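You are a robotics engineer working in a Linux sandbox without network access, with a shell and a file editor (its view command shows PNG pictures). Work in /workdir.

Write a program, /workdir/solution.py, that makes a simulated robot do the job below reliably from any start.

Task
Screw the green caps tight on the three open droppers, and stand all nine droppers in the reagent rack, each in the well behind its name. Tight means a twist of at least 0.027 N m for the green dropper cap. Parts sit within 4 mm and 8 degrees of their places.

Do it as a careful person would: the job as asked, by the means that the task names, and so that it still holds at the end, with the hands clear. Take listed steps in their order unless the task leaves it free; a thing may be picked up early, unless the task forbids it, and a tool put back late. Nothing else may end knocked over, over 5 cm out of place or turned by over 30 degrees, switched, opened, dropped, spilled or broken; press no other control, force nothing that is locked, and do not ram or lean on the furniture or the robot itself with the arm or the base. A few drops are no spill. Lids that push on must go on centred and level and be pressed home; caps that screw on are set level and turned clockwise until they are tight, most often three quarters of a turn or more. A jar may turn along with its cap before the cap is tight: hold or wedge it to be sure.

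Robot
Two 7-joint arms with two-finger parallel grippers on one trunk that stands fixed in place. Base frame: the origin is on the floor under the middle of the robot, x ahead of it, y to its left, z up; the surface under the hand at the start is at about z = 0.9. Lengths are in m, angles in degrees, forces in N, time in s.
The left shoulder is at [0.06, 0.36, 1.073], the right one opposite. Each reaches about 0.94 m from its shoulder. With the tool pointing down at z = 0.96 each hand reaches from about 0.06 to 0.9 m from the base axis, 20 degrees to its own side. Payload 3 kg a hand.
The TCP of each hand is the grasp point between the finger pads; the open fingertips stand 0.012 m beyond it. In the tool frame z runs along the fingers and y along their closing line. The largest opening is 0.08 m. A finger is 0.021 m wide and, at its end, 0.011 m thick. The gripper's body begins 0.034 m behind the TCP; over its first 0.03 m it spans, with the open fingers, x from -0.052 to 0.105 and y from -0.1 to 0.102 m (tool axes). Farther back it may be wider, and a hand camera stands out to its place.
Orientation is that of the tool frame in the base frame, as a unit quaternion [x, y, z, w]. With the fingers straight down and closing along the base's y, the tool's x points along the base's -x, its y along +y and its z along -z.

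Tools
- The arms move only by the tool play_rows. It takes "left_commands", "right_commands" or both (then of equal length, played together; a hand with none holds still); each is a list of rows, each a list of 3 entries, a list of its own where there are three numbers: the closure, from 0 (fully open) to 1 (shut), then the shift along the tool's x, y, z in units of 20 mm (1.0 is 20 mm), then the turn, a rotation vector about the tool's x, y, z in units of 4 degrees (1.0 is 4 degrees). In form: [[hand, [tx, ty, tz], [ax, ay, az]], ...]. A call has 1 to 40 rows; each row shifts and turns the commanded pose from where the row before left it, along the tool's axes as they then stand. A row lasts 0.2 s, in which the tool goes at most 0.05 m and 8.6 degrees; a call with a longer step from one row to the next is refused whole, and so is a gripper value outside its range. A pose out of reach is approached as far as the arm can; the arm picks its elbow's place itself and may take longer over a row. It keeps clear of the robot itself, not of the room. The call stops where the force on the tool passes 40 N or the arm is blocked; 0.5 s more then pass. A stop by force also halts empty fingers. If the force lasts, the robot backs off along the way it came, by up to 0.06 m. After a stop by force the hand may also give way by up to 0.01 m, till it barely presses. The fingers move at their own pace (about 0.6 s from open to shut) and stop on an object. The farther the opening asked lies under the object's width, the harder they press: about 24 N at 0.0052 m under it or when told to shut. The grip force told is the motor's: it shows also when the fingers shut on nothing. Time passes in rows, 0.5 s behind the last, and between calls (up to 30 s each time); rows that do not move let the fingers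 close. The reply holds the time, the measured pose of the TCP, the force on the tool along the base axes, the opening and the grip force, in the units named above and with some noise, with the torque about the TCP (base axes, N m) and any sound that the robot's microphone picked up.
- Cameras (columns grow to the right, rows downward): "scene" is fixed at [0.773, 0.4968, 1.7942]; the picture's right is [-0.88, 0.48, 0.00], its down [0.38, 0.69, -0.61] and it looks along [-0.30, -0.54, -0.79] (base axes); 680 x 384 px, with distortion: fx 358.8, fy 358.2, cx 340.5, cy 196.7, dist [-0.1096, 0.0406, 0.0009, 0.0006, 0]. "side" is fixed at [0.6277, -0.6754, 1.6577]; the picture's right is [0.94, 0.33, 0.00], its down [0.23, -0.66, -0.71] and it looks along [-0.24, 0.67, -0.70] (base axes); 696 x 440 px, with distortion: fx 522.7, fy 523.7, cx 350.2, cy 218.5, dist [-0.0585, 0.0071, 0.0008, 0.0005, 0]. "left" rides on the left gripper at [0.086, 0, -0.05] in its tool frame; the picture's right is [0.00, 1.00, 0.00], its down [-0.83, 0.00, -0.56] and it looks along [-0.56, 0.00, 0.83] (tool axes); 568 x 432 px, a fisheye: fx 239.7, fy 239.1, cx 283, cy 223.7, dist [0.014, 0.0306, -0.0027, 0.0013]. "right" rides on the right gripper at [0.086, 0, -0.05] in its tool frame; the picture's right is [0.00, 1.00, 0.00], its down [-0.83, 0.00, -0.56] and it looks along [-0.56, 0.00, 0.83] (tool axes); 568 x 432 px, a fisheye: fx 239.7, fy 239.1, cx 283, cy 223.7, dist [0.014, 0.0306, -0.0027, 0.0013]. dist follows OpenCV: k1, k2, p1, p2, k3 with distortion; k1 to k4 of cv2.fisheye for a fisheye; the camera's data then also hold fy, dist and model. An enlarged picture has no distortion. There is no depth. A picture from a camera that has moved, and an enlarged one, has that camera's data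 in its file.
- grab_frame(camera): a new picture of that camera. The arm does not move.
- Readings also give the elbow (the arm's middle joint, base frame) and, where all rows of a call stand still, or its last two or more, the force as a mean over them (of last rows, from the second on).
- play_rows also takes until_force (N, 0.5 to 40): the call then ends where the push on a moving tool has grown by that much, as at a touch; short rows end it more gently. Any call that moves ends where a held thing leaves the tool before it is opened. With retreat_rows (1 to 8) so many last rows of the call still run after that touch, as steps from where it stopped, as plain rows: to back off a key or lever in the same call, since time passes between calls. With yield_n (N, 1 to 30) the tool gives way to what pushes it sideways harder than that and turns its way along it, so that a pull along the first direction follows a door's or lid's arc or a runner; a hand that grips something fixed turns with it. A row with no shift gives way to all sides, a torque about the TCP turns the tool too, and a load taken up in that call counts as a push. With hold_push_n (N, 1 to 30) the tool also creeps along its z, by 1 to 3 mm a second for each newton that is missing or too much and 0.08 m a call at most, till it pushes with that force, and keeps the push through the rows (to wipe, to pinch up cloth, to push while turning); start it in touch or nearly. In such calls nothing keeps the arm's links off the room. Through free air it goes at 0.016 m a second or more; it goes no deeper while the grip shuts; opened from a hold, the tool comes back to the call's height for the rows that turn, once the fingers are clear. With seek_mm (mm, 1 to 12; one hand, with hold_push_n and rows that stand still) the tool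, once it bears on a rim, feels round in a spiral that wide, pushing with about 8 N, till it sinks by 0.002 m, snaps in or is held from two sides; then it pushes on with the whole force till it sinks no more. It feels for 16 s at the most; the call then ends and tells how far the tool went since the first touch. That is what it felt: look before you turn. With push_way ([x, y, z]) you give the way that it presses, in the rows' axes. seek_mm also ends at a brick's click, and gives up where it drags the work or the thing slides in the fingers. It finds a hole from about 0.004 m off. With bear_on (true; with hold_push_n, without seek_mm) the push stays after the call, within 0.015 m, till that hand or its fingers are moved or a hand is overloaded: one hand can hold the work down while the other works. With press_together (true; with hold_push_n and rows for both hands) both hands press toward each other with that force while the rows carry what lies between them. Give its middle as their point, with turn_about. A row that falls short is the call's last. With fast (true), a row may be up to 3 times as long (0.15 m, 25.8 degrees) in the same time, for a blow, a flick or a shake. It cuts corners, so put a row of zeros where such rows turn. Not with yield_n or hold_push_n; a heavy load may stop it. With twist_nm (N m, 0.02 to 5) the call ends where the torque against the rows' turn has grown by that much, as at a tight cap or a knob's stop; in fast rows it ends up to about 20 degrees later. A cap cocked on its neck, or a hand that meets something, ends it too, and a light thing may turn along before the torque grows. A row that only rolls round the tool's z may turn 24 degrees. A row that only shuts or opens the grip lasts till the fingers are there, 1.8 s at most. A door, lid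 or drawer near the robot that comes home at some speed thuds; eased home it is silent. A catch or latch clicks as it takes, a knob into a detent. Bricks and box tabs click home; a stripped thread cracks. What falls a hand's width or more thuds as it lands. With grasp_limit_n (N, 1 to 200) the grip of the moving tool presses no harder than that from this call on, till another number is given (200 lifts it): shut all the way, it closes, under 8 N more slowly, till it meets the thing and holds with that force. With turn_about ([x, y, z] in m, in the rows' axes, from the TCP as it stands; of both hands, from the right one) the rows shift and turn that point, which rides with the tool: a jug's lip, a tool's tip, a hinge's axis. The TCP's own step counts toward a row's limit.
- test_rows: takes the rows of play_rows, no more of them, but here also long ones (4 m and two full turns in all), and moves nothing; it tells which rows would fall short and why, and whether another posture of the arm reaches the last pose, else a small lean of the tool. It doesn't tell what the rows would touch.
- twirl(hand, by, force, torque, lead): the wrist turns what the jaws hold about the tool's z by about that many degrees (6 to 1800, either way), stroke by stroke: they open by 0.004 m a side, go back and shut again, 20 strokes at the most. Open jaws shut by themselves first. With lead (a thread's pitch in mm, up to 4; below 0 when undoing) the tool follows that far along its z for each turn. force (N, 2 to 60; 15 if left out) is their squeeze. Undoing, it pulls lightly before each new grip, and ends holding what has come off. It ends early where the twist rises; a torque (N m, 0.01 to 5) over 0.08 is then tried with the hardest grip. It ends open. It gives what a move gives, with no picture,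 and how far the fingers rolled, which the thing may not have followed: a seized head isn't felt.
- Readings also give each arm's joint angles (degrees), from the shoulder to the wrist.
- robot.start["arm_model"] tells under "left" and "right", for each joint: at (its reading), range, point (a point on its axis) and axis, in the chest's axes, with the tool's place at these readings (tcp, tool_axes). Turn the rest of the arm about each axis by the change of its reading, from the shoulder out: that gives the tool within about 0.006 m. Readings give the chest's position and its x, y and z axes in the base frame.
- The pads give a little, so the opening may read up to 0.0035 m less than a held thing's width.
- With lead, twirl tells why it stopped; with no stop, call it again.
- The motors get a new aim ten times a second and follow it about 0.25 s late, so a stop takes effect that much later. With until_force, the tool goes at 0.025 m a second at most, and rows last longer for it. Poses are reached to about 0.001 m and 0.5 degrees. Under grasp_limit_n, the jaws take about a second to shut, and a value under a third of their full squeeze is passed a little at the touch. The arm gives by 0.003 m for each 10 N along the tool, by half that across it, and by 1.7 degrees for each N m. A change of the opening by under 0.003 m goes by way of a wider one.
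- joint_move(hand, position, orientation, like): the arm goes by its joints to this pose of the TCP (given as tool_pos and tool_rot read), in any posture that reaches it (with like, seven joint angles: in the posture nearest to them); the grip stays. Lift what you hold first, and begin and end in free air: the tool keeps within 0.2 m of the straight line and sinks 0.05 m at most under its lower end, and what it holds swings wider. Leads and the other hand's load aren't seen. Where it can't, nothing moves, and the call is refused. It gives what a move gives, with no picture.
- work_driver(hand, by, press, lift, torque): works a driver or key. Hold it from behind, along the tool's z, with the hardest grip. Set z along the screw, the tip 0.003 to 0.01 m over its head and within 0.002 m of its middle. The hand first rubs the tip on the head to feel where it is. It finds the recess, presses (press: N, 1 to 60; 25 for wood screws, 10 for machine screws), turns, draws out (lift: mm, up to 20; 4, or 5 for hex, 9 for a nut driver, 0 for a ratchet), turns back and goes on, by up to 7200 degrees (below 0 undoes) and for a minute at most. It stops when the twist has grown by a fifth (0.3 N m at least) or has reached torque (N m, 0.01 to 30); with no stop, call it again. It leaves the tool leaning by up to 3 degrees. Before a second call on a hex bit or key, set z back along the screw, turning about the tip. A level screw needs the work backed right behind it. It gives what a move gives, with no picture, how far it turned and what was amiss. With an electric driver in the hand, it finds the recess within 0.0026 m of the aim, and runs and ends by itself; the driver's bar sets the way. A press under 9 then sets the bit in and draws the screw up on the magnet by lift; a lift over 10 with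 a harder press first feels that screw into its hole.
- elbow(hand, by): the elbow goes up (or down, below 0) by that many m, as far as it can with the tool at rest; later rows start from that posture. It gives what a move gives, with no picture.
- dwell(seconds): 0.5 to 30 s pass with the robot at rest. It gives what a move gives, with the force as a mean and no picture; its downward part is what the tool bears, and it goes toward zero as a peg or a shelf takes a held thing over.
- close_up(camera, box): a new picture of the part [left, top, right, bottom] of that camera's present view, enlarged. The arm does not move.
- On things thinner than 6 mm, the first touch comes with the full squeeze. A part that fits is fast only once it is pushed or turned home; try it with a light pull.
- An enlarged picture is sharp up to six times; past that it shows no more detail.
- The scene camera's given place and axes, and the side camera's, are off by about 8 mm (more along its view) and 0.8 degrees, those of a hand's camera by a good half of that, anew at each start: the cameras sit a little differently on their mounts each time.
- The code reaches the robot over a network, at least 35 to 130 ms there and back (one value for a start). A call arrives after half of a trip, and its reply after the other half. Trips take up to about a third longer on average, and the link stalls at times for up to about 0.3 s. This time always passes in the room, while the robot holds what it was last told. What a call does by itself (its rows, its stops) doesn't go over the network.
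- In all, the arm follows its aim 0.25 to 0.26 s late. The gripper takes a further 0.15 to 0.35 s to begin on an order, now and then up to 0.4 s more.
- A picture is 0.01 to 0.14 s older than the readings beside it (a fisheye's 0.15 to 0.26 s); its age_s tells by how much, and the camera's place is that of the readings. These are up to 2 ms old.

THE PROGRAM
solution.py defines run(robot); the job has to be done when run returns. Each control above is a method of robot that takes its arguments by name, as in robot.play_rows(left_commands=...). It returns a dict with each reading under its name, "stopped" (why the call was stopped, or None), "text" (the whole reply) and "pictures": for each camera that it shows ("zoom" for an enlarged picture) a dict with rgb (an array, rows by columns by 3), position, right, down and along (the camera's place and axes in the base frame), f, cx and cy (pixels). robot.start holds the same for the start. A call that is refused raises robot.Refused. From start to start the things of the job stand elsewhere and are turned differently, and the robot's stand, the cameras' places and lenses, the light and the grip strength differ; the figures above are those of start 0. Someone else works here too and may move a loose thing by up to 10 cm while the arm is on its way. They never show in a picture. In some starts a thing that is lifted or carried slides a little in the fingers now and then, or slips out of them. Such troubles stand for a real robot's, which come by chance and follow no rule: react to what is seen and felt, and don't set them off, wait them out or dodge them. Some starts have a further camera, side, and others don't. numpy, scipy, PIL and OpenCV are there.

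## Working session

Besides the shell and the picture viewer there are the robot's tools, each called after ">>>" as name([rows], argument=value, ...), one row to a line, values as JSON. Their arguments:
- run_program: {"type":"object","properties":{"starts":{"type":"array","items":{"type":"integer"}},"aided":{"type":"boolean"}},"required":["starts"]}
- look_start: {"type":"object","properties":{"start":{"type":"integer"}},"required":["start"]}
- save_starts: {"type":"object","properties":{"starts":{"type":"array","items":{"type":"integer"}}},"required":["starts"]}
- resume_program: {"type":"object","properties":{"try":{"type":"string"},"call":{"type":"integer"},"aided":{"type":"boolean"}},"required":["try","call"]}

Start 0 reads:
time_s: 0.0
left_tool_pos: [0.6075, 0.2391, 1.2065]
left_tool_rot: [0.0, 1.0, 0.0, 0.0]
left_wrist_force: [0.0, -0.4, -0.2]
left_wrist_torque: [0.0, -0.02, 0.03]
left_gripper_width: 0.0802
left_gripper_force: 0.0
left_joint angles: [7.2, -0.4, 5.3, 99.0, 0.0, 81.4, 12.4]
left_elbow: [0.1416, 0.3429, 1.3879]
right_tool_pos: [0.4916, -0.2331, 1.2113]
right_tool_rot: [0.0, 1.0, 0.0, 0.0]
right_wrist_force: [-0.7, -0.5, 0.8]
right_wrist_torque: [-0.01, -0.03, 0.0]
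right_gripper_width: 0.0799
right_gripper_force: 0.1
right_joint angles: [5.6, -20.2, 9.0, 119.1, 3.2, 80.9, 13.6]
right_elbow: [0.0283, -0.3512, 1.3983]
chest position: [0.0001, 0.0001, 1.0732]
chest axes: [[1.0, -0.0002, 0.0], [0.0002, 1.0, 0.0], [0.0, 0.0, 1.0]]
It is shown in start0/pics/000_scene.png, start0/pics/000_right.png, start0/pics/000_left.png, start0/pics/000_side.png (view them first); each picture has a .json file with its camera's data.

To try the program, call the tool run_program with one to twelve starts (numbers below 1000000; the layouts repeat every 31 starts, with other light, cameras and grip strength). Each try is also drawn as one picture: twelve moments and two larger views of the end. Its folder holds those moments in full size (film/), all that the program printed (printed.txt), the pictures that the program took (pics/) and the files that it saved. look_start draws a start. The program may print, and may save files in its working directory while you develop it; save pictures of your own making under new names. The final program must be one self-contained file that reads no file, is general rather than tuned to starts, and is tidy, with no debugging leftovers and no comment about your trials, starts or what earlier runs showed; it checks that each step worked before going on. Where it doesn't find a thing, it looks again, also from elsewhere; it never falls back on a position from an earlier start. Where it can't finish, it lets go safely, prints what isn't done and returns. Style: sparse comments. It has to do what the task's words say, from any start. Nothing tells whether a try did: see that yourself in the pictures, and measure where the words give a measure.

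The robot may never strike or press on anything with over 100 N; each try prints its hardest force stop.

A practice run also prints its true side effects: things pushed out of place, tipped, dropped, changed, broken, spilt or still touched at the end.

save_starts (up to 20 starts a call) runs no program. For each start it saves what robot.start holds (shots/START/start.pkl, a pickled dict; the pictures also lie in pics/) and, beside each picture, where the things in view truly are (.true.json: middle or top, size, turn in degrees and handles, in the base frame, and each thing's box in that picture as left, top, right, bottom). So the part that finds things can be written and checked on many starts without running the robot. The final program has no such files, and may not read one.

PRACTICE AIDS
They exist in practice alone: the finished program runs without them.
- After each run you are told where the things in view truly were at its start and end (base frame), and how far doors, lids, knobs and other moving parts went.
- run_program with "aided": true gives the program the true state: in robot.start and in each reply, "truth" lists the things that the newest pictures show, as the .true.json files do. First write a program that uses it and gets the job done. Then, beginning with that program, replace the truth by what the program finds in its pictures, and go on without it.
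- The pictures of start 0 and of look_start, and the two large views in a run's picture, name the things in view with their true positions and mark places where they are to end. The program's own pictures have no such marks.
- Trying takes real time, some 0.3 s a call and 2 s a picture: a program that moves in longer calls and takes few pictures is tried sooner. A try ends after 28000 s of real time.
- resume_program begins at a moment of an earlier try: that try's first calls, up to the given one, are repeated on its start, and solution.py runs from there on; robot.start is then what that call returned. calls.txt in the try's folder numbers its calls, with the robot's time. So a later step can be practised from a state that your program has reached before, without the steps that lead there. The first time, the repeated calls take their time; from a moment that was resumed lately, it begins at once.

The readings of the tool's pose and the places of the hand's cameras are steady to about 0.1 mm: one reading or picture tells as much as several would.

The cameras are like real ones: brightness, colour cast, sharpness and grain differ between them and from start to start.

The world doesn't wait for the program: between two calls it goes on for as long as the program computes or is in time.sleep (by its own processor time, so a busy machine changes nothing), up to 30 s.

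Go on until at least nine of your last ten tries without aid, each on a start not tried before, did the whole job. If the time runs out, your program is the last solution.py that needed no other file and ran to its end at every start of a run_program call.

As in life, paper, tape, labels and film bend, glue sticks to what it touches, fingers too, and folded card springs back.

```bash
cd /workdir; ls -laR . | head -50; cat start0/pics/*.json; nproc; free -g; python3 -c "import cv2, scipy, numpy; print(cv2.__version__, scipy.__version__, numpy.__version__)"; python3 --version
```

```text
.:
total 16
drwxr-xr-x  4 agent agent 4096 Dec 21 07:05 .
drwxr-xr-x 22 root  root  4096 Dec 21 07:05 ..
drwxr-xr-x  2 agent agent 4096 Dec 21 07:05 pics
drwxr-xr-x  3 agent agent 4096 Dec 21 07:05 start0

./pics:
total 8
drwxr-xr-x 2 agent agent 4096 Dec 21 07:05 .
drwxr-xr-x 4 agent agent 4096 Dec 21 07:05 ..

./start0:
total 12
drwxr-xr-x 3 agent agent 4096 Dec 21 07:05 .
drwxr-xr-x 4 agent agent 4096 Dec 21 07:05 ..
drwxr-xr-x 2 agent agent 4096 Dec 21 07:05 pics

./start0/pics:
total 1704
drwxr-xr-x 2 agent agent   4096 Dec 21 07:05 .
drwxr-xr-x 3 agent agent   4096 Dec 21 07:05 ..
-rw-r--r-- 1 agent agent    270 Jan  1  1970 000_left.json
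-rw-r--r-- 1 agent agent 383737 Jan  1  1970 000_left.png
-rw-r--r-- 1 agent agent    270 Jan  1  1970 000_right.json
-rw-r--r-- 1 agent agent 348427 Jan  1  1970 000_right.png
-rw-r--r-- 1 agent agent    272 Jan  1  1970 000_scene.json
-rw-r--r-- 1 agent agent 449090 Jan  1  1970 000_scene.png
-rw-r--r-- 1 agent agent    275 Jan  1  1970 000_side.json
-rw-r--r-- 1 agent agent 528590 Jan  1  1970 000_side.png
{"position": [0.522, 0.2385, 1.2571], "right": [0.0004, 1.0, 0.0002], "down": [0.8274, -0.0005, 0.5616], "along": [0.5616, -0.0001, -0.8274], "f": 239.7, "cx": 283.0, "cy": 223.7, "fy": 239.1, "dist": [0.014, 0.0306, -0.0027, 0.0013], "model": "fisheye", "age_s": 0.206}{"position": [0.406, -0.2345, 1.2619], "right": [0.0001, 1.0, 0.0005], "down": [0.8274, -0.0004, 0.5615], "along": [0.5615, 0.0004, -0.8274], "f": 239.7, "cx": 283.0, "cy": 223.7, "fy": 239.1, "dist": [0.014, 0.0306, -0.0027, 0.0013], "model": "fisheye", "age_s": 0.193}{"position": [0.773, 0.4968, 1.7942], "right": [-0.8757, 0.4829, 0.0], "down": [0.381, 0.6909, -0.6144], "along": [-0.2967, -0.538, -0.789], "f": 358.8, "cx": 340.5, "cy": 196.7, "fy": 358.2, "dist": [-0.1096, 0.0406, 0.0009, 0.0006, 0], "model": "radial", "age_s": 0.034}{"position": [0.6277, -0.6754, 1.6577], "right": [0.9434, 0.3316, 0.0], "down": [0.2328, -0.6625, -0.712], "along": [-0.2361, 0.6717, -0.7022], "f": 522.7, "cx": 350.2, "cy": 218.5, "fy": 523.7, "dist": [-0.0585, 0.0071, 0.0008, 0.0005, 0], "model": "radial", "age_s": 0.028}2
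               total        used        free      shared  buff/cache   available
Mem:               3           0           3           0           0           3
Swap:              0           0           0
4.12.0 1.16.1 2.3.5
Python 3.13.15
```

View /workdir/start0/pics/000_scene.png

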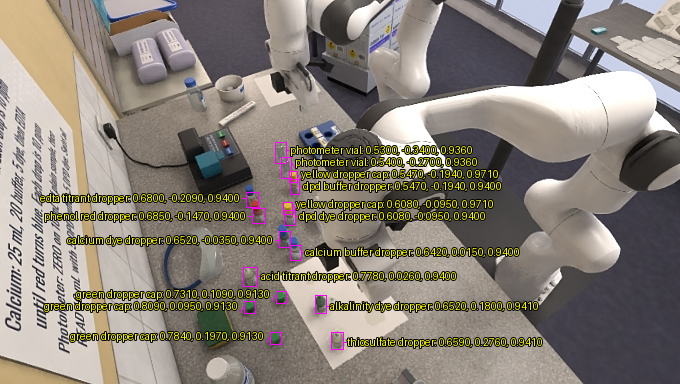

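View /workdir/start0/pics/000_right.png

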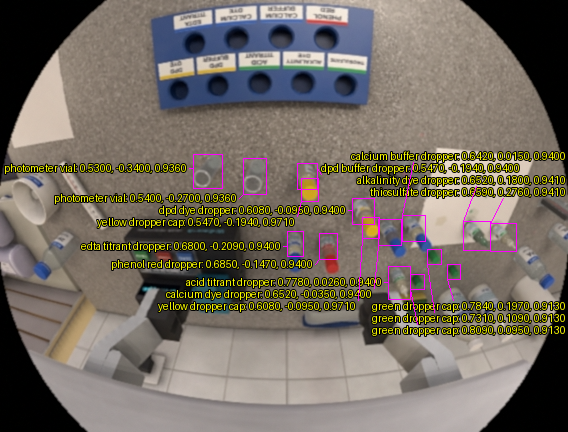

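View /workdir/start0/pics/000_left.png

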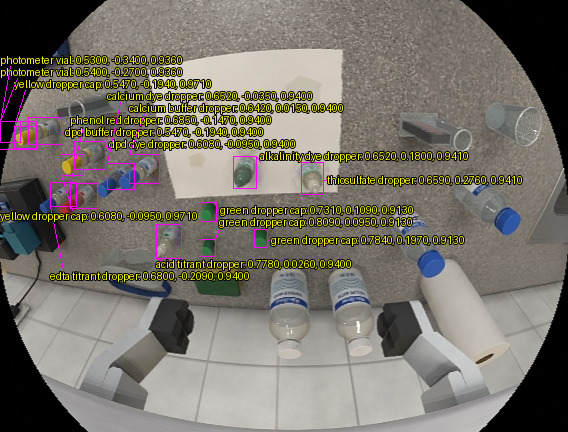

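View /workdir/start0/pics/000_side.png

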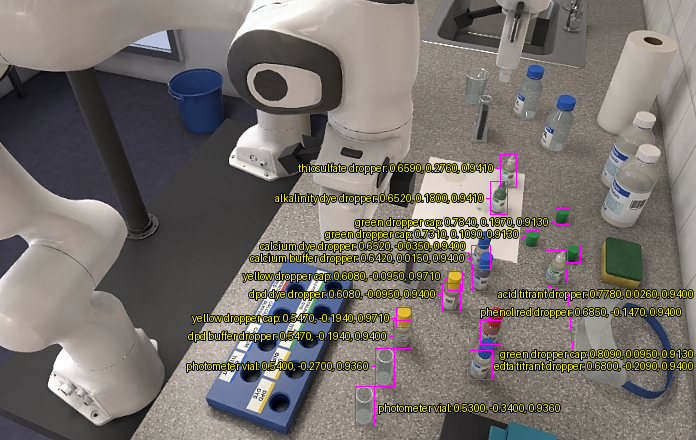

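>>> save_starts(starts=[0,1,2,3,4,5,6,7,8,9,10,11,12,13,14,15,16,17,18,19])

```text
shots/0: start.pkl, pics/000_scene.true.json, pics/000_right.true.json, pics/000_left.true.json, pics/000_side.true.json
shots/1: start.pkl, pics/000_scene.true.json, pics/000_right.true.json, pics/000_left.true.json, pics/000_side.true.json
shots/2: start.pkl, pics/000_scene.true.json, pics/000_right.true.json, pics/000_left.true.json, pics/000_side.true.json
shots/3: start.pkl, pics/000_scene.true.json, pics/000_right.true.json, pics/000_left.true.json, pics/000_side.true.json
shots/4: start.pkl, pics/000_scene.true.json, pics/000_right.true.json, pics/000_left.true.json, pics/000_side.true.json
shots/5: start.pkl, pics/000_scene.true.json, pics/000_right.true.json, pics/000_left.true.json, pics/000_side.true.json
shots/6: start.pkl, pics/000_scene.true.json, pics/000_right.true.json, pics/000_left.true.json, pics/000_side.true.json
shots/7: start.pkl, pics/000_scene.true.json, pics/000_right.true.json, pics/000_left.true.json, pics/000_side.true.json
shots/8: start.pkl, pics/000_scene.true.json, pics/000_right.true.json, pics/000_left.true.json, pics/000_side.true.json
shots/9: start.pkl, pics/000_scene.true.json, pics/000_right.true.json, pics/000_left.true.json, pics/000_side.true.json
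shots/10: start.pkl, pics/000_scene.true.json, pics/000_right.true.json, pics/000_left.true.json, pics/000_side.true.json
shots/11: start.pkl, pics/000_scene.true.json, pics/000_right.true.json, pics/000_left.true.json, pics/000_side.true.json
shots/12: start.pkl, pics/000_scene.true.json, pics/000_right.true.json, pics/000_left.true.json, pics/000_side.true.json
shots/13: start.pkl, pics/000_scene.true.json, pics/000_right.true.json, pics/000_left.true.json, pics/000_side.true.json
shots/14: start.pkl, pics/000_scene.true.json, pics/000_right.true.json, pics/000_left.true.json, pics/000_side.true.json
shots/15: start.pkl, pics/000_scene.true.json, pics/000_right.true.json, pics/000_left.true.json, pics/000_side.true.json
shots/16: start.pkl, pics/000_scene.true.json, pics/000_right.true.json, pics/000_left.true.json, pics/000_side.true.json
shots/17: start.pkl, pics/000_scene.true.json, pics/000_right.true.json, pics/000_left.true.json, pics/000_side.true.json
shots/18: start.pkl, pics/000_scene.true.json, pics/000_right.true.json, pics/000_left.true.json, pics/000_side.true.json
shots/19: start.pkl, pics/000_scene.true.json, pics/000_right.true.json, pics/000_left.true.json, pics/000_side.true.json
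```

```bash
cd /workdir; ls shots/0 shots/0/pics; cat shots/0/pics/000_right.true.json; echo; python3 -c "
import pickle
d=pickle.load(open('shots/0/start.pkl','rb'))
for k,v in d.items():
    if k=='pictures':
        for c,p in v.items(): print(c,{a:(b if a!='rgb' else b.shape) for a,b in p.items()})
    else: print(k,repr(v))
"
```

```text
shots/0:
pics
start.pkl

shots/0/pics:
000_left.json
000_left.png
000_left.true.json
000_right.json
000_right.png
000_right.true.json
000_scene.json
000_scene.png
000_scene.true.json
000_side.json
000_side.png
000_side.true.json
{"time_s": 0.0, "things": [{"name": "thiosulfate dropper", "centre": [0.659, 0.276, 0.941], "size": [0.026, 0.026, 0.081], "yaw": -76.0, "tilt": 0, "foot_top_z": [0.901, 0.982], "box": [490, 223, 516, 251]}, {"name": "alkalinity dye dropper", "centre": [0.652, 0.18, 0.941], "size": [0.026, 0.026, 0.081], "yaw": -70.0, "tilt": 0, "foot_top_z": [0.901, 0.982], "box": [463, 221, 490, 250]}, {"name": "acid titrant dropper", "centre": [0.778, 0.026, 0.94], "size": [0.026, 0.026, 0.081], "yaw": -51.0, "tilt": 0, "foot_top_z": [0.9, 0.981], "box": [388, 266, 410, 299]}, {"name": "dpd buffer dropper", "centre": [0.547, -0.194, 0.94], "size": [0.026, 0.026, 0.081], "yaw": 129.0, "tilt": 0, "foot_top_z": [0.9, 0.981], "box": [297, 163, 317, 189]}, {"name": "dpd dye dropper", "centre": [0.608, -0.095, 0.94], "size": [0.026, 0.026, 0.081], "yaw": -114.0, "tilt": 0, "foot_top_z": [0.9, 0.981], "box": [352, 198, 374, 224]}, {"name": "phenol red dropper", "centre": [0.685, -0.147, 0.94], "size": [0.026, 0.026, 0.081], "yaw": -87.0, "tilt": 0, "foot_top_z": [0.9, 0.981], "box": [319, 233, 337, 259]}, {"name": "calcium buffer dropper", "centre": [0.642, 0.015, 0.94], "size": [0.026, 0.026, 0.081], "yaw": -106.0, "tilt": 0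, "foot_top_z": [0.9, 0.981], "box": [402, 215, 425, 241]}, {"name": "calcium dye dropper", "centre": [0.652, -0.035, 0.94], "size": [0.026, 0.026, 0.081], "yaw": -81.0, "tilt": 0, "foot_top_z": [0.9, 0.981], "box": [378, 219, 401, 245]}, {"name": "edta titrant dropper", "centre": [0.68, -0.209, 0.94], "size": [0.026, 0.026, 0.081], "yaw": -70.0, "tilt": 0, "foot_top_z": [0.9, 0.981], "box": [287, 231, 303, 256]}, {"name": "green dropper cap", "centre": [0.784, 0.197, 0.913], "size": [0.021, 0.021, 0.027], "yaw": -106.0, "tilt": 0, "foot_top_z": [0.9, 0.927], "box": [447, 264, 460, 279]}, {"name": "green dropper cap", "centre": [0.731, 0.109, 0.913], "size": [0.021, 0.021, 0.027], "yaw": -113.0, "tilt": 0, "foot_top_z": [0.9, 0.927], "box": [427, 249, 441, 264]}, {"name": "green dropper cap", "centre": [0.809, 0.095, 0.913], "size": [0.021, 0.021, 0.027], "yaw": -72.0, "tilt": 0, "foot_top_z": [0.9, 0.927], "box": [410, 274, 424, 289]}, {"name": "yellow dropper cap", "centre": [0.547, -0.194, 0.971], "size": [0.021, 0.021, 0.027], "yaw": 129.0, "tilt": 0, "foot_top_z": [0.958, 0.985], "box": [301, 178, 318, 201]}, {"name": "photometer vial", "centre": [0.54, -0.27, 0.936], "size": [0.025, 0.025, 0.072], "yaw": -90.0, "tilt": 0, "foot_top_z": [0.9, 0.972], "box": [243, 158, 266, 194]}, {"name": "yellow dropper cap", "centre": [0.608, -0.095, 0.971], "size": [0.021, 0.021, 0.027], "yaw": -114.0, "tilt": 0, "foot_top_z": [0.958, 0.985], "box": [362, 217, 379, 238]}, {"name": "photometer vial", "centre": [0.53, -0.34, 0.936], "size": [0.025, 0.025, 0.072], "yaw": -90.0, "tilt": 0, "foot_top_z": [0.9, 0.972], "box": [193, 154, 222, 188]}]}
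stopped None
text 'time_s: 0.0\nleft_tool_pos: [0.6075, 0.2391, 1.2065]\nleft_tool_rot: [0.0, 1.0, 0.0, 0.0]\nleft_wrist_force: [0.0, -0.4, -0.2]\nleft_wrist_torque: [0.0, -0.02, 0.03]\nleft_gripper_width: 0.0802\nleft_gripper_force: 0.0\nleft_joint angles: [7.2, -0.4, 5.3, 99.0, 0.0, 81.4, 12.4]\nleft_elbow: [0.1416, 0.3429, 1.3879]\nright_tool_pos: [0.4916, -0.2331, 1.2113]\nright_tool_rot: [0.0, 1.0, 0.0, 0.0]\nright_wrist_force: [-0.7, -0.5, 0.8]\nright_wrist_torque: [-0.01, -0.03, 0.0]\nright_gripper_width: 0.0799\nright_gripper_force: 0.1\nright_joint angles: [5.6, -20.2, 9.0, 119.1, 3.2, 80.9, 13.6]\nright_elbow: [0.0283, -0.3512, 1.3983]\nchest position: [0.0001, 0.0001, 1.0732]\nchest axes: [[1.0, -0.0002, 0.0], [0.0002, 1.0, 0.0], [0.0, 0.0, 1.0]]'
time_s 0.0
left_tool_pos [0.6075, 0.2391, 1.2065]
left_tool_rot [0.0, 1.0, 0.0, 0.0]
left_wrist_force [0.0, -0.4, -0.2]
left_wrist_torque [0.0, -0.02, 0.03]
left_gripper_width 0.0802
left_gripper_force 0.0
left_joint angles [7.2, -0.4, 5.3, 99.0, 0.0, 81.4, 12.4]
left_elbow [0.1416, 0.3429, 1.3879]
right_tool_pos [0.4916, -0.2331, 1.2113]
right_tool_rot [0.0, 1.0, 0.0, 0.0]
right_wrist_force [-0.7, -0.5, 0.8]
right_wrist_torque [-0.01, -0.03, 0.0]
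right_gripper_width 0.0799
right_gripper_force 0.1
right_joint angles [5.6, -20.2, 9.0, 119.1, 3.2, 80.9, 13.6]
right_elbow [0.0283, -0.3512, 1.3983]
chest position [0.0001, 0.0001, 1.0732]
chest axes [[1.0, -0.0002, 0.0], [0.0002, 1.0, 0.0], [0.0, 0.0, 1.0]]
scene {'position': array([0.773 , 0.4968, 1.7942]), 'right': array([-0.8757,  0.4829,  0.    ]), 'down': array([ 0.381 ,  0.6909, -0.6144]), 'along': array([-0.2967, -0.538 , -0.789 ]), 'f': 358.8, 'cx': 340.5, 'cy': 196.7, 'fy': 358.2, 'dist': array([-0.1096,  0.0406,  0.0009,  0.0006,  0.    ]), 'model': 'radial', 'age_s': 0.034, 'rgb': (384, 680, 3)}
right {'position': array([ 0.406 , -0.2345,  1.2619]), 'right': array([1.e-04, 1.e+00, 5.e-04]), 'down': array([ 8.274e-01, -4.000e-04,  5.615e-01]), 'along': array([ 5.615e-01,  4.000e-04, -8.274e-01]), 'f': 239.7, 'cx': 283.0, 'cy': 223.7, 'fy': 239.1, 'dist': array([ 0.014 ,  0.0306, -0.0027,  0.0013]), 'model': 'fisheye', 'age_s': 0.193, 'rgb': (432, 568, 3)}
left {'position': array([0.522 , 0.2385, 1.2571]), 'right': array([4.e-04, 1.e+00, 2.e-04]), 'down': array([ 8.274e-01, -5.000e-04,  5.616e-01]), 'along': array([ 5.616e-01, -1.000e-04, -8.274e-01]), 'f': 239.7, 'cx': 283.0, 'cy': 223.7, 'fy': 239.1, 'dist': array([ 0.014 ,  0.0306, -0.0027,  0.0013]), 'model': 'fisheye', 'age_s': 0.206, 'rgb': (432, 568, 3)}
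side {'position': array([ 0.6277, -0.6754,  1.6577]), 'right': array([0.9434, 0.3316, 0.    ]), 'down': array([ 0.2328, -0.6625, -0.712 ]), 'along': array([-0.2361,  0.6717, -0.7022]), 'f': 522.7, 'cx': 350.2, 'cy': 218.5, 'fy': 523.7, 'dist': array([-0.0585,  0.0071,  0.0008,  0.0005,  0.    ]), 'model': 'radial', 'age_s': 0.028, 'rgb': (440, 696, 3)}
arm_model {'left': {'at': [7.16, -0.36, 5.25, 98.98, 0.03, 81.37, 12.39], 'range': [[-164.0, 164.0], [-99.0, 99.0], [-164.0, 164.0], [6.0, 174.0], [-164.0, 164.0], [-33.0, 179.0], [-209.0, 119.0]], 'point': [[0.06, 0.36, 0.0], [0.06, 0.36, 0.0], [0.058, 0.3602, 0.316], [0.1386, 0.3425, 0.3165], [0.5215, 0.2582, 0.3405], [0.5215, 0.2582, 0.3405], [0.6074, 0.2393, 0.2335]], 'axis': [[0.0, 0.0, -1.0], [0.1247, 0.9922, 0.0], [0.0062, -0.0008, -1.0], [0.215, 0.9766, 0.0006], [-0.9656, 0.2125, 0.15], [0.2149, 0.9766, 0.0001], [0.0, -0.0001, 1.0]], 'slides': [False, False, False, False, False, False, False], 'tcp': [0.6074, 0.2393, 0.1335], 'tool_axes': [[-1.0, 0.0003, 0.0], [0.0003, 1.0, 0.0001], [0.0, 0.0001, -1.0]]}, 'right': {'at': [5.61, -20.23, 9.05, 119.11, 3.16, 80.9, 13.61], 'range': [[-164.0, 164.0], [-99.0, 99.0], [-164.0, 164.0], [6.0, 174.0], [-164.0, 164.0], [-33.0, 179.0], [-209.0, 119.0]], 'point': [[0.06, -0.36, 0.0], [0.06, -0.36, 0.0], [-0.0488, -0.3707, 0.2965], [0.026, -0.3503, 0.3247], [0.4062, -0.2536, 0.3453], [0.4062, -0.2536, 0.3453], [0.4917, -0.2329, 0.2383]], 'axis': [[0.0, 0.0, 1.0], [-0.0978, 0.9952, 0.0], [-0.3442, -0.0338, 0.9383], [-0.2434, 0.9684, -0.0544], [0.9597, 0.2324, -0.1581], [-0.2353, 0.9719, 0.0], [0.0, 0.0, -1.0]], 'slides': [False, False, False, False, False, False, False], 'tcp': [0.4917, -0.2329, 0.1383], 'tool_axes': [[-1.0, 0.0001, 0.0], [0.0001, 1.0, 0.0], [0.0, 0.0, -1.0]]}}
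```

>>> save_starts(starts=[20,21,22,23,24,25,26,27,28,29,30])

```text
shots/20: start.pkl, pics/000_scene.true.json, pics/000_right.true.json, pics/000_left.true.json, pics/000_side.true.json
shots/21: start.pkl, pics/000_scene.true.json, pics/000_right.true.json, pics/000_left.true.json, pics/000_side.true.json
shots/22: start.pkl, pics/000_scene.true.json, pics/000_right.true.json, pics/000_left.true.json, pics/000_side.true.json
shots/23: start.pkl, pics/000_scene.true.json, pics/000_right.true.json, pics/000_left.true.json, pics/000_side.true.json
shots/24: start.pkl, pics/000_scene.true.json, pics/000_right.true.json, pics/000_left.true.json, pics/000_side.true.json
shots/25: start.pkl, pics/000_scene.true.json, pics/000_right.true.json, pics/000_left.true.json, pics/000_side.true.json
shots/26: start.pkl, pics/000_scene.true.json, pics/000_right.true.json, pics/000_left.true.json, pics/000_side.true.json
shots/27: start.pkl, pics/000_scene.true.json, pics/000_right.true.json, pics/000_left.true.json, pics/000_side.true.json
shots/28: start.pkl, pics/000_scene.true.json, pics/000_right.true.json, pics/000_left.true.json, pics/000_side.true.json
shots/29: start.pkl, pics/000_scene.true.json, pics/000_right.true.json, pics/000_left.true.json, pics/000_side.true.json
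shots/30: start.pkl, pics/000_scene.true.json, pics/000_right.true.json, pics/000_left.true.json, pics/000_side.true.json
```

```bash
cd /workdir; mkdir -p tmp; cat > tmp/ov.py <<'E'
import pickle, json, glob, numpy as np, cv2
import matplotlib
E
python3 -c "import matplotlib" ; pip list 2>/dev/null | head -50
cat > tmp/ov.py <<'E'
import pickle, json, glob, numpy as np, cv2
for s in range(31):
    d=pickle.load(open(f'shots/{s}/start.pkl','rb'))
    T={}
    for f in glob.glob(f'shots/{s}/pics/*.true.json'):
        for t in json.load(open(f))['things']:
            T[(t['name'],tuple(t['centre']))]=t
    print(s,d['left_tool_pos'],d['right_tool_pos'],d['left_tool_rot'],d['chest position'],list(d['pictures']), [ (p['rgb'].shape[:2],p['f']) for p in d['pictures'].values()])
    if s<6:
        for k,t in sorted(T.items()): print('   ',t['name'],t['centre'],t['size'],t['yaw'],t['tilt'])
E
python3 tmp/ov.py
```

```text
0 [0.6075, 0.2391, 1.2065] [0.4916, -0.2331, 1.2113] [0.0, 1.0, 0.0, 0.0] [0.0001, 0.0001, 1.0732] ['scene', 'right', 'left', 'side'] [((384, 680), 358.8), ((432, 568), 239.7), ((432, 568), 239.7), ((440, 696), 522.7)]
    acid titrant dropper [0.778, 0.026, 0.94] [0.026, 0.026, 0.081] -51.0 0
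    alkalinity dye dropper [0.652, 0.18, 0.941] [0.026, 0.026, 0.081] -70.0 0
    calcium buffer dropper [0.642, 0.015, 0.94] [0.026, 0.026, 0.081] -106.0 0
    calcium dye dropper [0.652, -0.035, 0.94] [0.026, 0.026, 0.081] -81.0 0
    dpd buffer dropper [0.547, -0.194, 0.94] [0.026, 0.026, 0.081] 129.0 0
    dpd dye dropper [0.608, -0.095, 0.94] [0.026, 0.026, 0.081] -114.0 0
    edta titrant dropper [0.68, -0.209, 0.94] [0.026, 0.026, 0.081] -70.0 0
    green dropper cap [0.731, 0.109, 0.913] [0.021, 0.021, 0.027] -113.0 0
    green dropper cap [0.784, 0.197, 0.913] [0.021, 0.021, 0.027] -106.0 0
    green dropper cap [0.809, 0.095, 0.913] [0.021, 0.021, 0.027] -72.0 0
    phenol red dropper [0.685, -0.147, 0.94] [0.026, 0.026, 0.081] -87.0 0
    photometer vial [0.53, -0.34, 0.936] [0.025, 0.025, 0.072] -90.0 0
    photometer vial [0.54, -0.27, 0.936] [0.025, 0.025, 0.072] -90.0 0
    thiosulfate dropper [0.659, 0.276, 0.941] [0.026, 0.026, 0.081] -76.0 0
    yellow dropper cap [0.547, -0.194, 0.971] [0.021, 0.021, 0.027] 129.0 0
    yellow dropper cap [0.608, -0.095, 0.971] [0.021, 0.021, 0.027] -114.0 0
1 [0.5673, 0.1962, 1.2386] [0.5454, -0.262, 1.1757] [0.0, 1.0, 0.0, 0.0] [-0.0, -0.0001, 1.073] ['scene', 'right', 'left', 'side'] [((384, 680), 474.8), ((432, 568), 239.7), ((432, 568), 239.7), ((440, 696), 400.6)]
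    acid titrant dropper [0.613, 0.007, 0.94] [0.026, 0.026, 0.081] -112.0 0
    alkalinity dye dropper [0.729, 0.087, 0.94] [0.026, 0.026, 0.081] -94.0 0
    calcium buffer dropper [0.663, -0.048, 0.94] [0.026, 0.026, 0.081] -80.0 0
    calcium dye dropper [0.727, -0.051, 0.94] [0.026, 0.026, 0.081] 71.0 0
    dpd buffer dropper [0.534, -0.166, 0.94] [0.026, 0.026, 0.081] -88.0 0
    dpd dye dropper [0.587, -0.214, 0.94] [0.026, 0.026, 0.081] -96.0 0
    edta titrant dropper [0.706, -0.171, 0.94] [0.026, 0.026, 0.081] -78.0 0
    green dropper cap [0.676, 0.0, 0.913] [0.021, 0.021, 0.027] 80.0 0
    green dropper cap [0.728, 0.276, 0.913] [0.021, 0.021, 0.027] -109.0 0
    green dropper cap [0.832, 0.129, 0.913] [0.021, 0.021, 0.027] -103.0 0
    phenol red dropper [0.584, -0.06, 0.94] [0.026, 0.026, 0.081] -9.0 0
    photometer vial [0.53, -0.34, 0.936] [0.025, 0.025, 0.072] -90.0 0
    photometer vial [0.54, -0.27, 0.936] [0.025, 0.025, 0.072] -90.0 0
    thiosulfate dropper [0.737, 0.179, 0.94] [0.026, 0.026, 0.081] -64.0 0
    yellow dropper cap [0.534, -0.166, 0.971] [0.021, 0.021, 0.027] -88.0 0
    yellow dropper cap [0.587, -0.214, 0.971] [0.021, 0.021, 0.027] -96.0 0
2 [0.5893, 0.2332, 1.1811] [0.5315, -0.2216, 1.2552] [0.0, 1.0, 0.0, 0.0] [-0.0001, -0.0, 1.073] ['scene', 'right', 'left', 'side'] [((384, 680), 405.1), ((432, 568), 239.7), ((432, 568), 239.7), ((440, 696), 552.4)]
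    acid titrant dropper [0.637, 0.098, 0.941] [0.026, 0.026, 0.081] -88.0 0
    alkalinity dye dropper [0.652, 0.18, 0.941] [0.026, 0.026, 0.081] -70.0 0
    calcium buffer dropper [0.772, 0.0, 0.94] [0.026, 0.026, 0.081] -64.0 0
    calcium dye dropper [0.701, -0.062, 0.94] [0.026, 0.026, 0.081] -86.0 0
    dpd buffer dropper [0.653, -0.207, 0.94] [0.026, 0.026, 0.081] 157.0 0
    dpd dye dropper [0.602, -0.27, 0.94] [0.026, 0.026, 0.081] -47.0 0
    edta titrant dropper [0.712, -0.207, 0.94] [0.026, 0.026, 0.081] -120.0 0
    green dropper cap [0.641, 0.354, 0.913] [0.021, 0.021, 0.027] 173.0 0
    green dropper cap [0.761, 0.057, 0.913] [0.021, 0.021, 0.027] -101.0 0
    green dropper cap [0.816, 0.127, 0.913] [0.021, 0.021, 0.027] -71.0 0Traceback (most recent call last):
  File "<string>", line 1, in <module>
    import matplotlib
ModuleNotFoundError: No module named 'matplotlib'
Traceback (most recent call last):
  File "/workdir/tmp/ov.py", line 10, in <module>
    for k,t in sorted(T.items()): print('   ',t['name'],t['centre'],t['size'],t['yaw'],t['tilt'])
                                                                    ~^^^^^^^^
KeyError: 'size'
```

```bash
cd /workdir; cat > tmp/mont.py <<'E'
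import pickle, numpy as np, cv2,sys
for g in range(0,31,4):
    rows=[]
    for s in range(g,min(g+4,31)):
        d=pickle.load(open(f'shots/{s}/start.pkl','rb'))
        ims=[]
        for c in ['right','left','scene']:
            im=d['pictures'][c]['rgb'][:,:,::-1]
            im=cv2.resize(im,(int(im.shape[1]*400/im.shape[0]),400))
            o=np.zeros((400,720 if c=='scene' else 560,3),np.uint8); w=min(o.shape[1],im.shape[1]); o[:,:w]=im[:,:w]
            cv2.putText(o,f'{s} {c}',(5,20),0,0.7,(0,255,255),2)
            ims.append(o)
        rows.append(np.hstack(ims))
    cv2.imwrite(f'tmp/m{g}.jpg',np.vstack(rows))
E
python3 tmp/mont.py
```

```text
(no output)
```

View /workdir/tmp/m0.jpg

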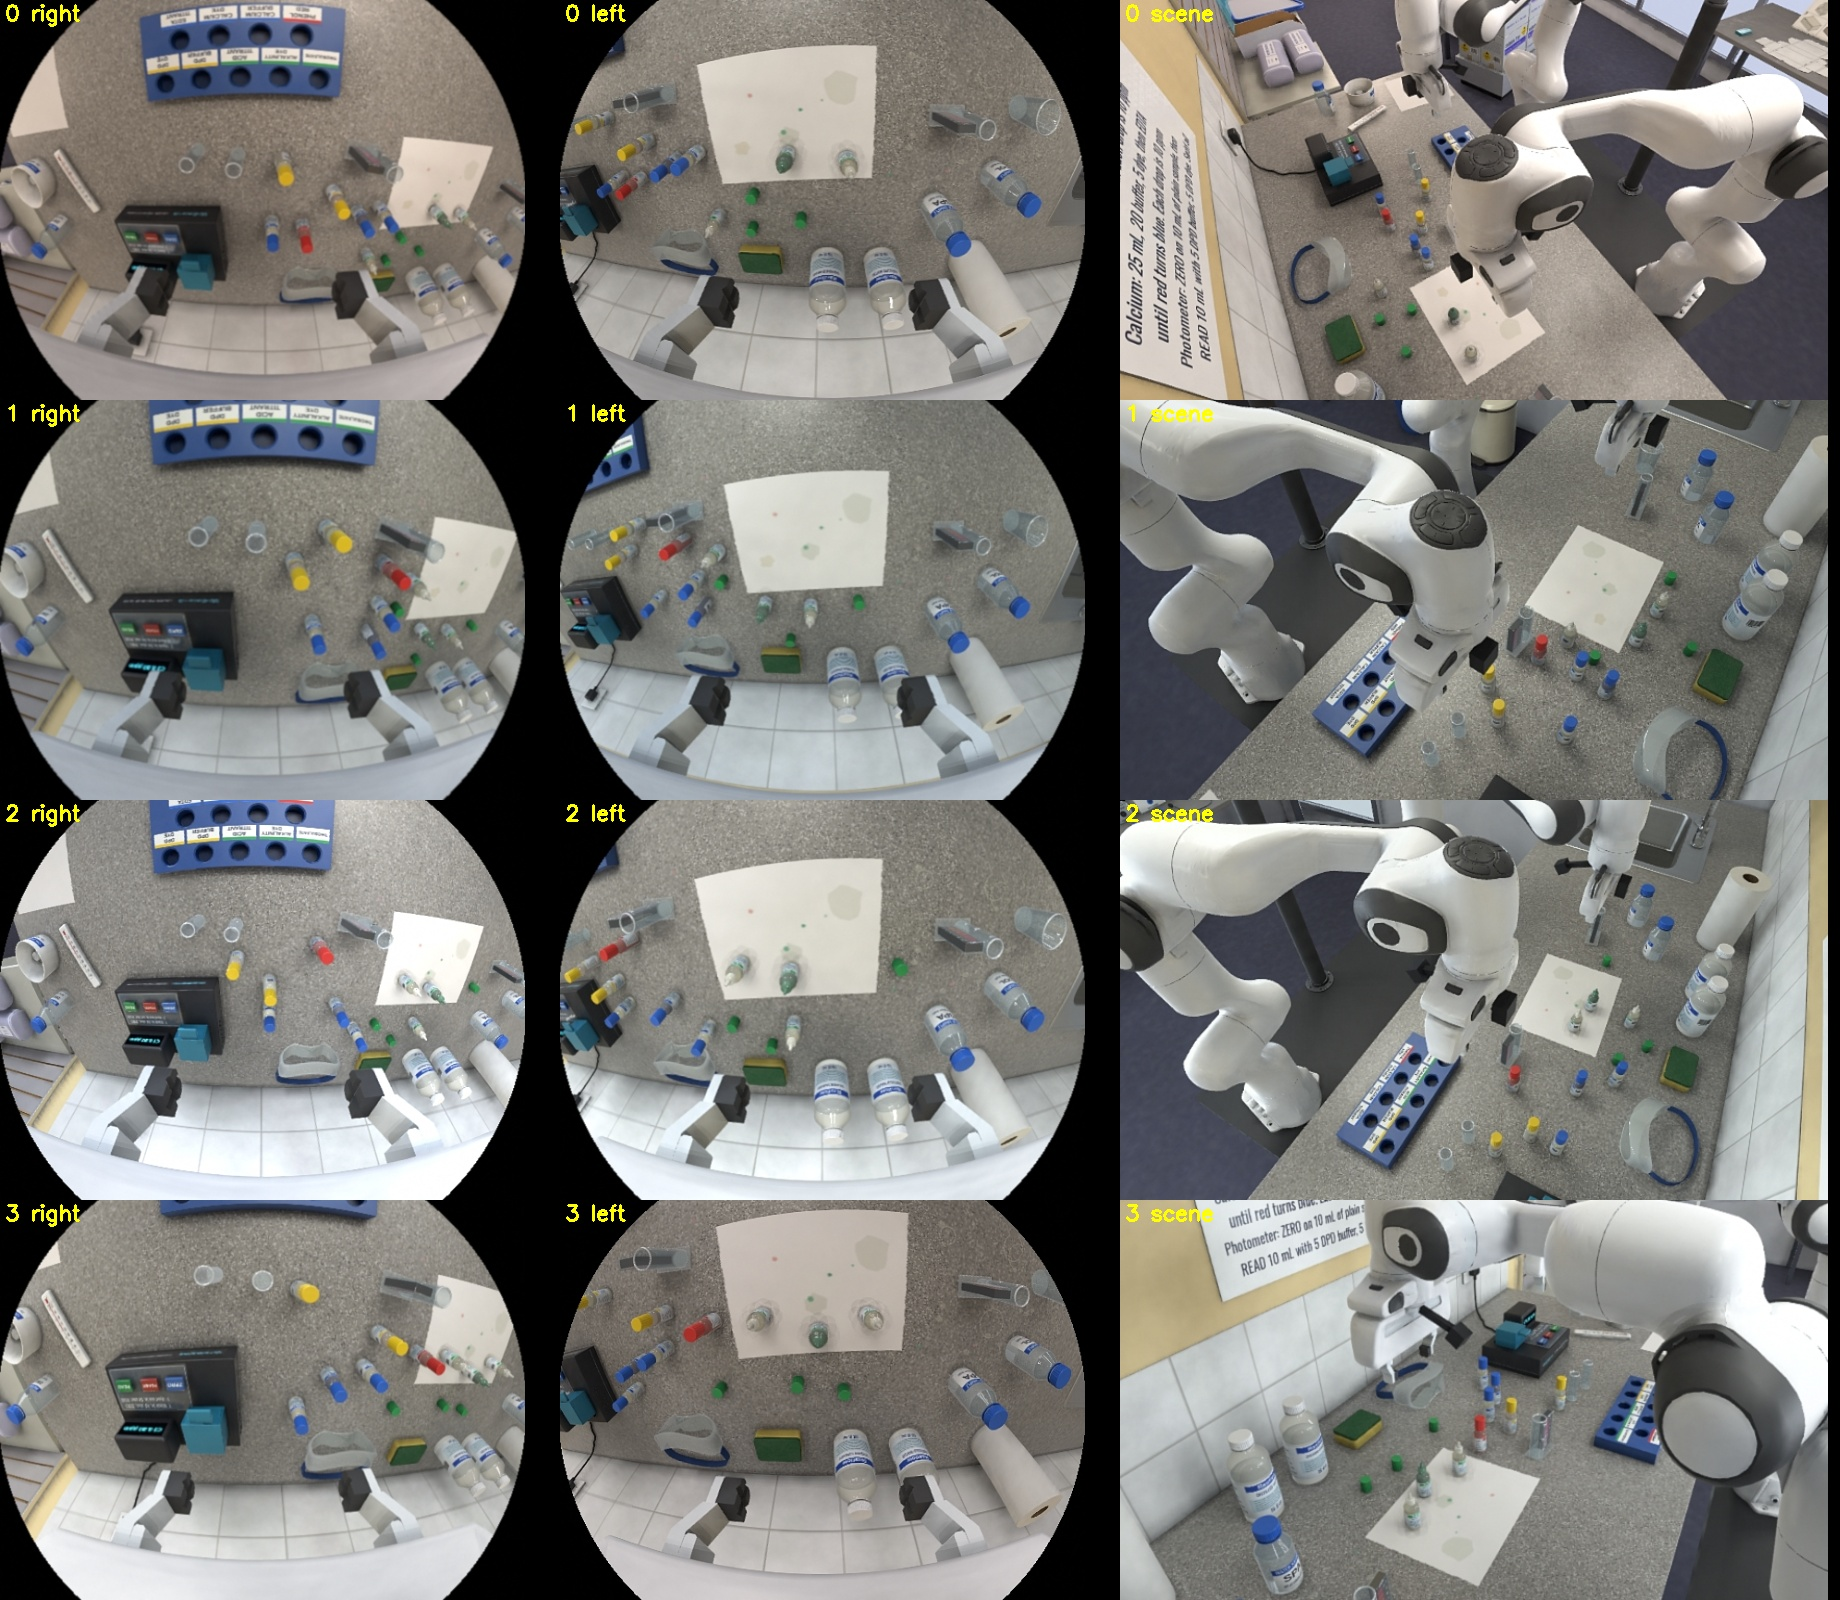

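```bash
cd /workdir; cat > tmp/ov2.py <<'E'
import pickle, json, glob, numpy as np, cv2, collections
A=collections.defaultdict(list)
mind=[]
for s in range(31):
    T={}
    for f in glob.glob(f'shots/{s}/pics/*.true.json'):
        for t in json.load(open(f))['things']:
            T[(t['name'],tuple(t['centre']))]=t
    for k,t in T.items(): A[t['name']].append((s,t))
    P=[(t['name'],np.array(t['centre'][:2])) for t in T.values() if t['name'].endswith('dropper') or t['name'].startswith('green') or 'vial' in t['name']]
    ds=sorted((np.linalg.norm(a[1]-b[1]),a[0],b[0]) for i,a in enumerate(P) for b in P[:i])
    print(s,len([p for p in P if 'vial' not in p[0]]),[(round(float(d),3),a[:8],b[:8]) for d,a,b in ds[:3]])
for n,L in A.items():
    c=np.array([t['centre'] for s,t in L])
    print(n,len(L),c.min(0),c.max(0),set(t.get('tilt') for s,t in L), L[0][1].get('size'))
    if n.endswith('dropper'): print('    ',sorted(int(t['yaw']) for s,t in L))
    elif not n.endswith('cap'): print('   ',L[0][1])
E
python3 tmp/ov2.py
```

```text
0 12 [(0.051, 'calcium ', 'calcium '), (0.062, 'edta tit', 'phenol r'), (0.071, 'photomet', 'photomet')]
1 12 [(0.05, 'green dr', 'calcium '), (0.063, 'green dr', 'acid tit'), (0.064, 'calcium ', 'calcium ')]
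2 12 [(0.058, 'green dr', 'calcium '), (0.059, 'edta tit', 'dpd buff'), (0.077, 'green dr', 'thiosulf')]
3 12 [(0.065, 'calcium ', 'dpd dye '), (0.068, 'calcium ', 'calcium '), (0.08, 'alkalini', 'thiosulf')]
4 12 [(0.061, 'calcium ', 'phenol r'), (0.068, 'dpd dye ', 'dpd buff'), (0.08, 'green dr', 'green dr')]
5 12 [(0.056, 'edta tit', 'calcium '), (0.057, 'photomet', 'dpd dye '), (0.064, 'green dr', 'calcium ')]
6 12 [(0.06, 'phenol r', 'dpd buff'), (0.062, 'alkalini', 'thiosulf'), (0.066, 'calcium ', 'dpd dye ')]
7 12 [(0.055, 'calcium ', 'dpd buff'), (0.07, 'calcium ', 'phenol r'), (0.076, 'green dr', 'green dr')]
8 12 [(0.056, 'acid tit', 'alkalini'), (0.058, 'green dr', 'green dr'), (0.066, 'phenol r', 'dpd dye ')]
9 12 [(0.051, 'green dr', 'alkalini'), (0.059, 'calcium ', 'acid tit'), (0.061, 'calcium ', 'phenol r')]
10 12 [(0.043, 'green dr', 'green dr'), (0.051, 'green dr', 'calcium '), (0.059, 'photomet', 'dpd buff')]
11 12 [(0.051, 'calcium ', 'calcium '), (0.06, 'photomet', 'dpd dye '), (0.063, 'green dr', 'calcium ')]
12 12 [(0.051, 'calcium ', 'dpd buff'), (0.058, 'calcium ', 'phenol r'), (0.059, 'calcium ', 'acid tit')]
13 12 [(0.049, 'calcium ', 'calcium '), (0.053, 'green dr', 'thiosulf'), (0.073, 'green dr', 'green dr')]
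14 12 [(0.044, 'green dr', 'calcium '), (0.054, 'calcium ', 'dpd buff'), (0.061, 'calcium ', 'dpd buff')]
15 12 [(0.054, 'green dr', 'calcium '), (0.06, 'acid tit', 'alkalini'), (0.065, 'calcium ', 'phenol r')]
16 12 [(0.054, 'edta tit', 'dpd dye '), (0.059, 'calcium ', 'phenol r'), (0.062, 'green dr', 'green dr')]
17 12 [(0.061, 'calcium ', 'dpd dye '), (0.068, 'edta tit', 'calcium '), (0.081, 'green dr', 'alkalini')]
18 12 [(0.058, 'calcium ', 'phenol r'), (0.067, 'calcium ', 'phenol r'), (0.071, 'photomet', 'photomet')]
19 12 [(0.07, 'edta tit', 'dpd buff'), (0.071, 'alkalini', 'thiosulf'), (0.071, 'photomet', 'photomet')]
20 12 [(0.054, 'green dr', 'calcium '), (0.058, 'calcium ', 'dpd buff'), (0.06, 'green dr', 'calcium ')]
21 12 [(0.043, 'green dr', 'green dr'), (0.057, 'calcium ', 'dpd buff'), (0.07, 'acid tit', 'alkalini')]
22 12 [(0.058, 'calcium ', 'phenol r'), (0.067, 'photomet', 'dpd dye '), (0.068, 'calcium ', 'dpd buff')]
23 12 [(0.063, 'green dr', 'green dr'), (0.07, 'edta tit', 'calcium '), (0.071, 'photomet', 'photomet')]
24 12 [(0.066, 'green dr', 'green dr'), (0.069, 'calcium ', 'phenol r'), (0.071, 'photomet', 'photomet')]
25 12 [(0.064, 'acid tit', 'alkalini'), (0.084, 'green dr', 'green dr'), (0.088, 'calcium ', 'dpd buff')]
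26 12 [(0.056, 'alkalini', 'thiosulf'), (0.065, 'green dr', 'green dr'), (0.091, 'green dr', 'calcium ')]
27 12 [(0.065, 'calcium ', 'dpd buff'), (0.069, 'edta tit', 'calcium '), (0.075, 'green dr', 'alkalini')]
28 12 [(0.052, 'calcium ', 'calcium '), (0.066, 'calcium ', 'dpd buff'), (0.079, 'acid tit', 'alkalini')]
29 12 [(0.052, 'green dr', 'acid tit'), (0.061, 'phenol r', 'acid tit'), (0.07, 'calcium ', 'acid tit')]
30 12 [(0.06, 'green dr', 'phenol r'), (0.068, 'green dr', 'calcium '), (0.071, 'photomet', 'photomet')]
thiosulfate dropper 31 [0.525 0.145 0.94 ] [0.786 0.447 0.941] {0} [0.026, 0.026, 0.081]
     [-179, -177, -154, -151, -102, -102, -102, -102, -102, -102, -102, -102, -102, -102, -102, -102, -97, -94, -93, -86, -84, -80, -76, -70, -64, -52, -45, -42, -36, 30, 79]
alkalinity dye dropper 31 [0.636 0.074 0.94 ] [0.782 0.28  0.941] {0} [0.026, 0.026, 0.081]
     [-103, -94, -90, -82, -76, -74, -70, -70, -70, -70, -70, -70, -70, -70, -70, -70, -70, -70, -70, -70, -70, -64, 2, 35, 39, 40, 74, 96, 128, 170, 174]
acid titrant dropper 31 [ 0.605 -0.084  0.94 ] [0.778 0.2   0.941] {0} [0.026, 0.026, 0.081]
     [-114, -112, -98, -95, -88, -87, -86, -85, -85, -85, -85, -85, -85, -85, -85, -85, -84, -84, -83, -81, -78, -65, -56, -51, -23, 10, 28, 34, 79, 132, 137]
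dpd buffer dropper 31 [ 0.517 -0.267  0.94 ] [0.754 0.034 0.94 ] {0} [0.026, 0.026, 0.081]
     [-152, -114, -110, -110, -103, -103, -101, -96, -95, -94, -94, -94, -92, -88, -85, -71, -63, -58, -53, -52, -49, -48, -47, -43, -12, 3, 23, 129, 131, 157, 165]
dpd dye dropper 31 [ 0.52  -0.366  0.94 ] [ 0.755 -0.003  0.94 ] {0} [0.026, 0.026, 0.081]
     [-146, -125, -120, -117, -114, -113, -109, -106, -104, -96, -95, -92, -92, -92, -90, -86, -78, -74, -73, -70, -67, -58, -51, -47, -27, -24, 59, 98, 104, 154, 161]
phenol red dropper 31 [ 0.509 -0.218  0.94 ] [0.742 0.093 0.94 ] {0} [0.026, 0.026, 0.081]
     [-173, -152, -151, -114, -106, -102, -99, -94, -91, -90, -87, -87, -85, -82, -78, -78, -76, -76, -72, -67, -62, -61, -51, -47, -39, -9, 29, 32, 47, 149, 180]
calcium buffer dropper 31 [ 0.624 -0.237  0.94 ] [0.785 0.111 0.94 ] {0} [0.026, 0.026, 0.081]
     [-152, -141, -125, -123, -122, -120, -119, -119, -106, -106, -102, -95, -92, -90, -83, -82, -82, -80, -80, -73, -67, -66, -64, -62, -58, -57, -54, -52, 23, 52, 53]
calcium dye dropper 31 [ 0.615 -0.262  0.94 ] [0.84  0.018 0.94 ] {0} [0.026, 0.026, 0.081]
     [-120, -120, -116, -116, -104, -103, -101, -96, -95, -93, -86, -86, -85, -81, -78, -76, -75, -71, -70, -70, -66, -65, -64, -64, -63, -50, -4, 53, 71, 100, 133]
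edta titrant dropper 31 [ 0.649 -0.358  0.94 ] [0.846 0.014 0.94 ] {0} [0.026, 0.026, 0.081]
     [-177, -169, -141, -136, -126, -120, -119, -111, -111, -109, -105, -104, -99, -99, -93, -93, -86, -83, -82, -79, -78, -75, -73, -70, -60, -59, -30, 40, 96, 171, 180]
green dropper cap 93 [ 0.627 -0.149  0.913] [0.881 0.354 0.913] {0} [0.021, 0.021, 0.027]
yellow dropper cap 43 [ 0.517 -0.304  0.971] [0.754 0.017 0.971] {0} [0.021, 0.021, 0.027]
photometer vial 29 [ 0.53  -0.44   0.936] [ 0.59  -0.17   0.936] {0} [0.025, 0.025, 0.072]
    {'name': 'photometer vial', 'centre': [0.54, -0.27, 0.936], 'size': [0.025, 0.025, 0.072], 'yaw': -90.0, 'tilt': 0, 'foot_top_z': [0.9, 0.972], 'box': [-1, 121, 36, 149]}
paper towel 5 [0.595 0.13  0.9  ] [0.645 0.23  0.9  ] {None} None
    {'name': 'paper towel', 'centre': [0.595, 0.18, 0.9], 'corners': [[0.712, 0.046, 0.9], [0.698, 0.325, 0.9], [0.478, 0.314, 0.9], [0.492, 0.034, 0.9]], 'top_z': 0.9, 'box': [131, 63, 360, 216]}
red dropper cap 4 [ 0.569 -0.218  0.971] [ 0.631 -0.073  0.971] {0} [0.021, 0.021, 0.027]
photometer lid 7 [ 0.751 -0.41   0.991] [ 0.751 -0.31   0.991] {None} None
    {'name': 'photometer lid', 'centre': [0.751, -0.36, 0.991], 'handles': [[0.712, -0.36, 1.002]], 'moves': 'turns', 'axis': [0.0, 1.0, 0.0], 'pivot': [0.79, -0.36, 0.965], 'now': 0.0, 'shut_open': [0.0, 88.0], 'box': [-5, 204, 39, 245]}
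blue dropper cap 25 [ 0.615 -0.332  0.971] [0.799 0.018 0.971] {0} [0.021, 0.021, 0.027]
spa sample bottle cap 3 [0.75  0.36  1.023] [0.8   0.51  1.023] {0} [0.039, 0.039, 0.016]
pH comparator 2 [0.572 0.394 0.947] [0.622 0.444 0.947] {0} [0.068, 0.038, 0.094]
    {'name': 'pH comparator', 'centre': [0.572, 0.444, 0.947], 'size': [0.068, 0.038, 0.094], 'yaw': -82.0, 'tilt': 0, 'foot_top_z': [0.9, 0.994], 'box': [368, 122, 443, 172]}
zero button 2 [ 0.68  -0.452  0.966] [ 0.68  -0.402  0.966] {None} None
    {'name': 'zero button', 'centre': [0.68, -0.402, 0.966], 'handles': [[0.68, -0.402, 0.969]], 'moves': 'slides', 'axis': [0.0, 0.0, -1.0], 'now': -0.0, 'shut_open': [0.0, 0.003], 'box': [12, 249, 24, 259]}
reagent rack 3 [ 0.368 -0.36   0.915] [ 0.418 -0.31   0.915] {0} [0.292, 0.132, 0.03]
    {'name': 'reagent rack', 'centre': [0.418, -0.36, 0.915], 'size': [0.292, 0.132, 0.03], 'yaw': -90.0, 'tilt': 0, 'foot_top_z': [0.9, 0.93], 'box': [13, 14, 63, 85]}
chlorine comparator 1 [ 0.528 -0.096  0.947] [ 0.528 -0.096  0.947] {0} [0.068, 0.038, 0.094]
    {'name': 'chlorine comparator', 'centre': [0.528, -0.096, 0.947], 'size': [0.068, 0.038, 0.094], 'yaw': -96.0, 'tilt': 0, 'foot_top_z': [0.9, 0.994], 'box': [124, 161, 187, 212]}
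```

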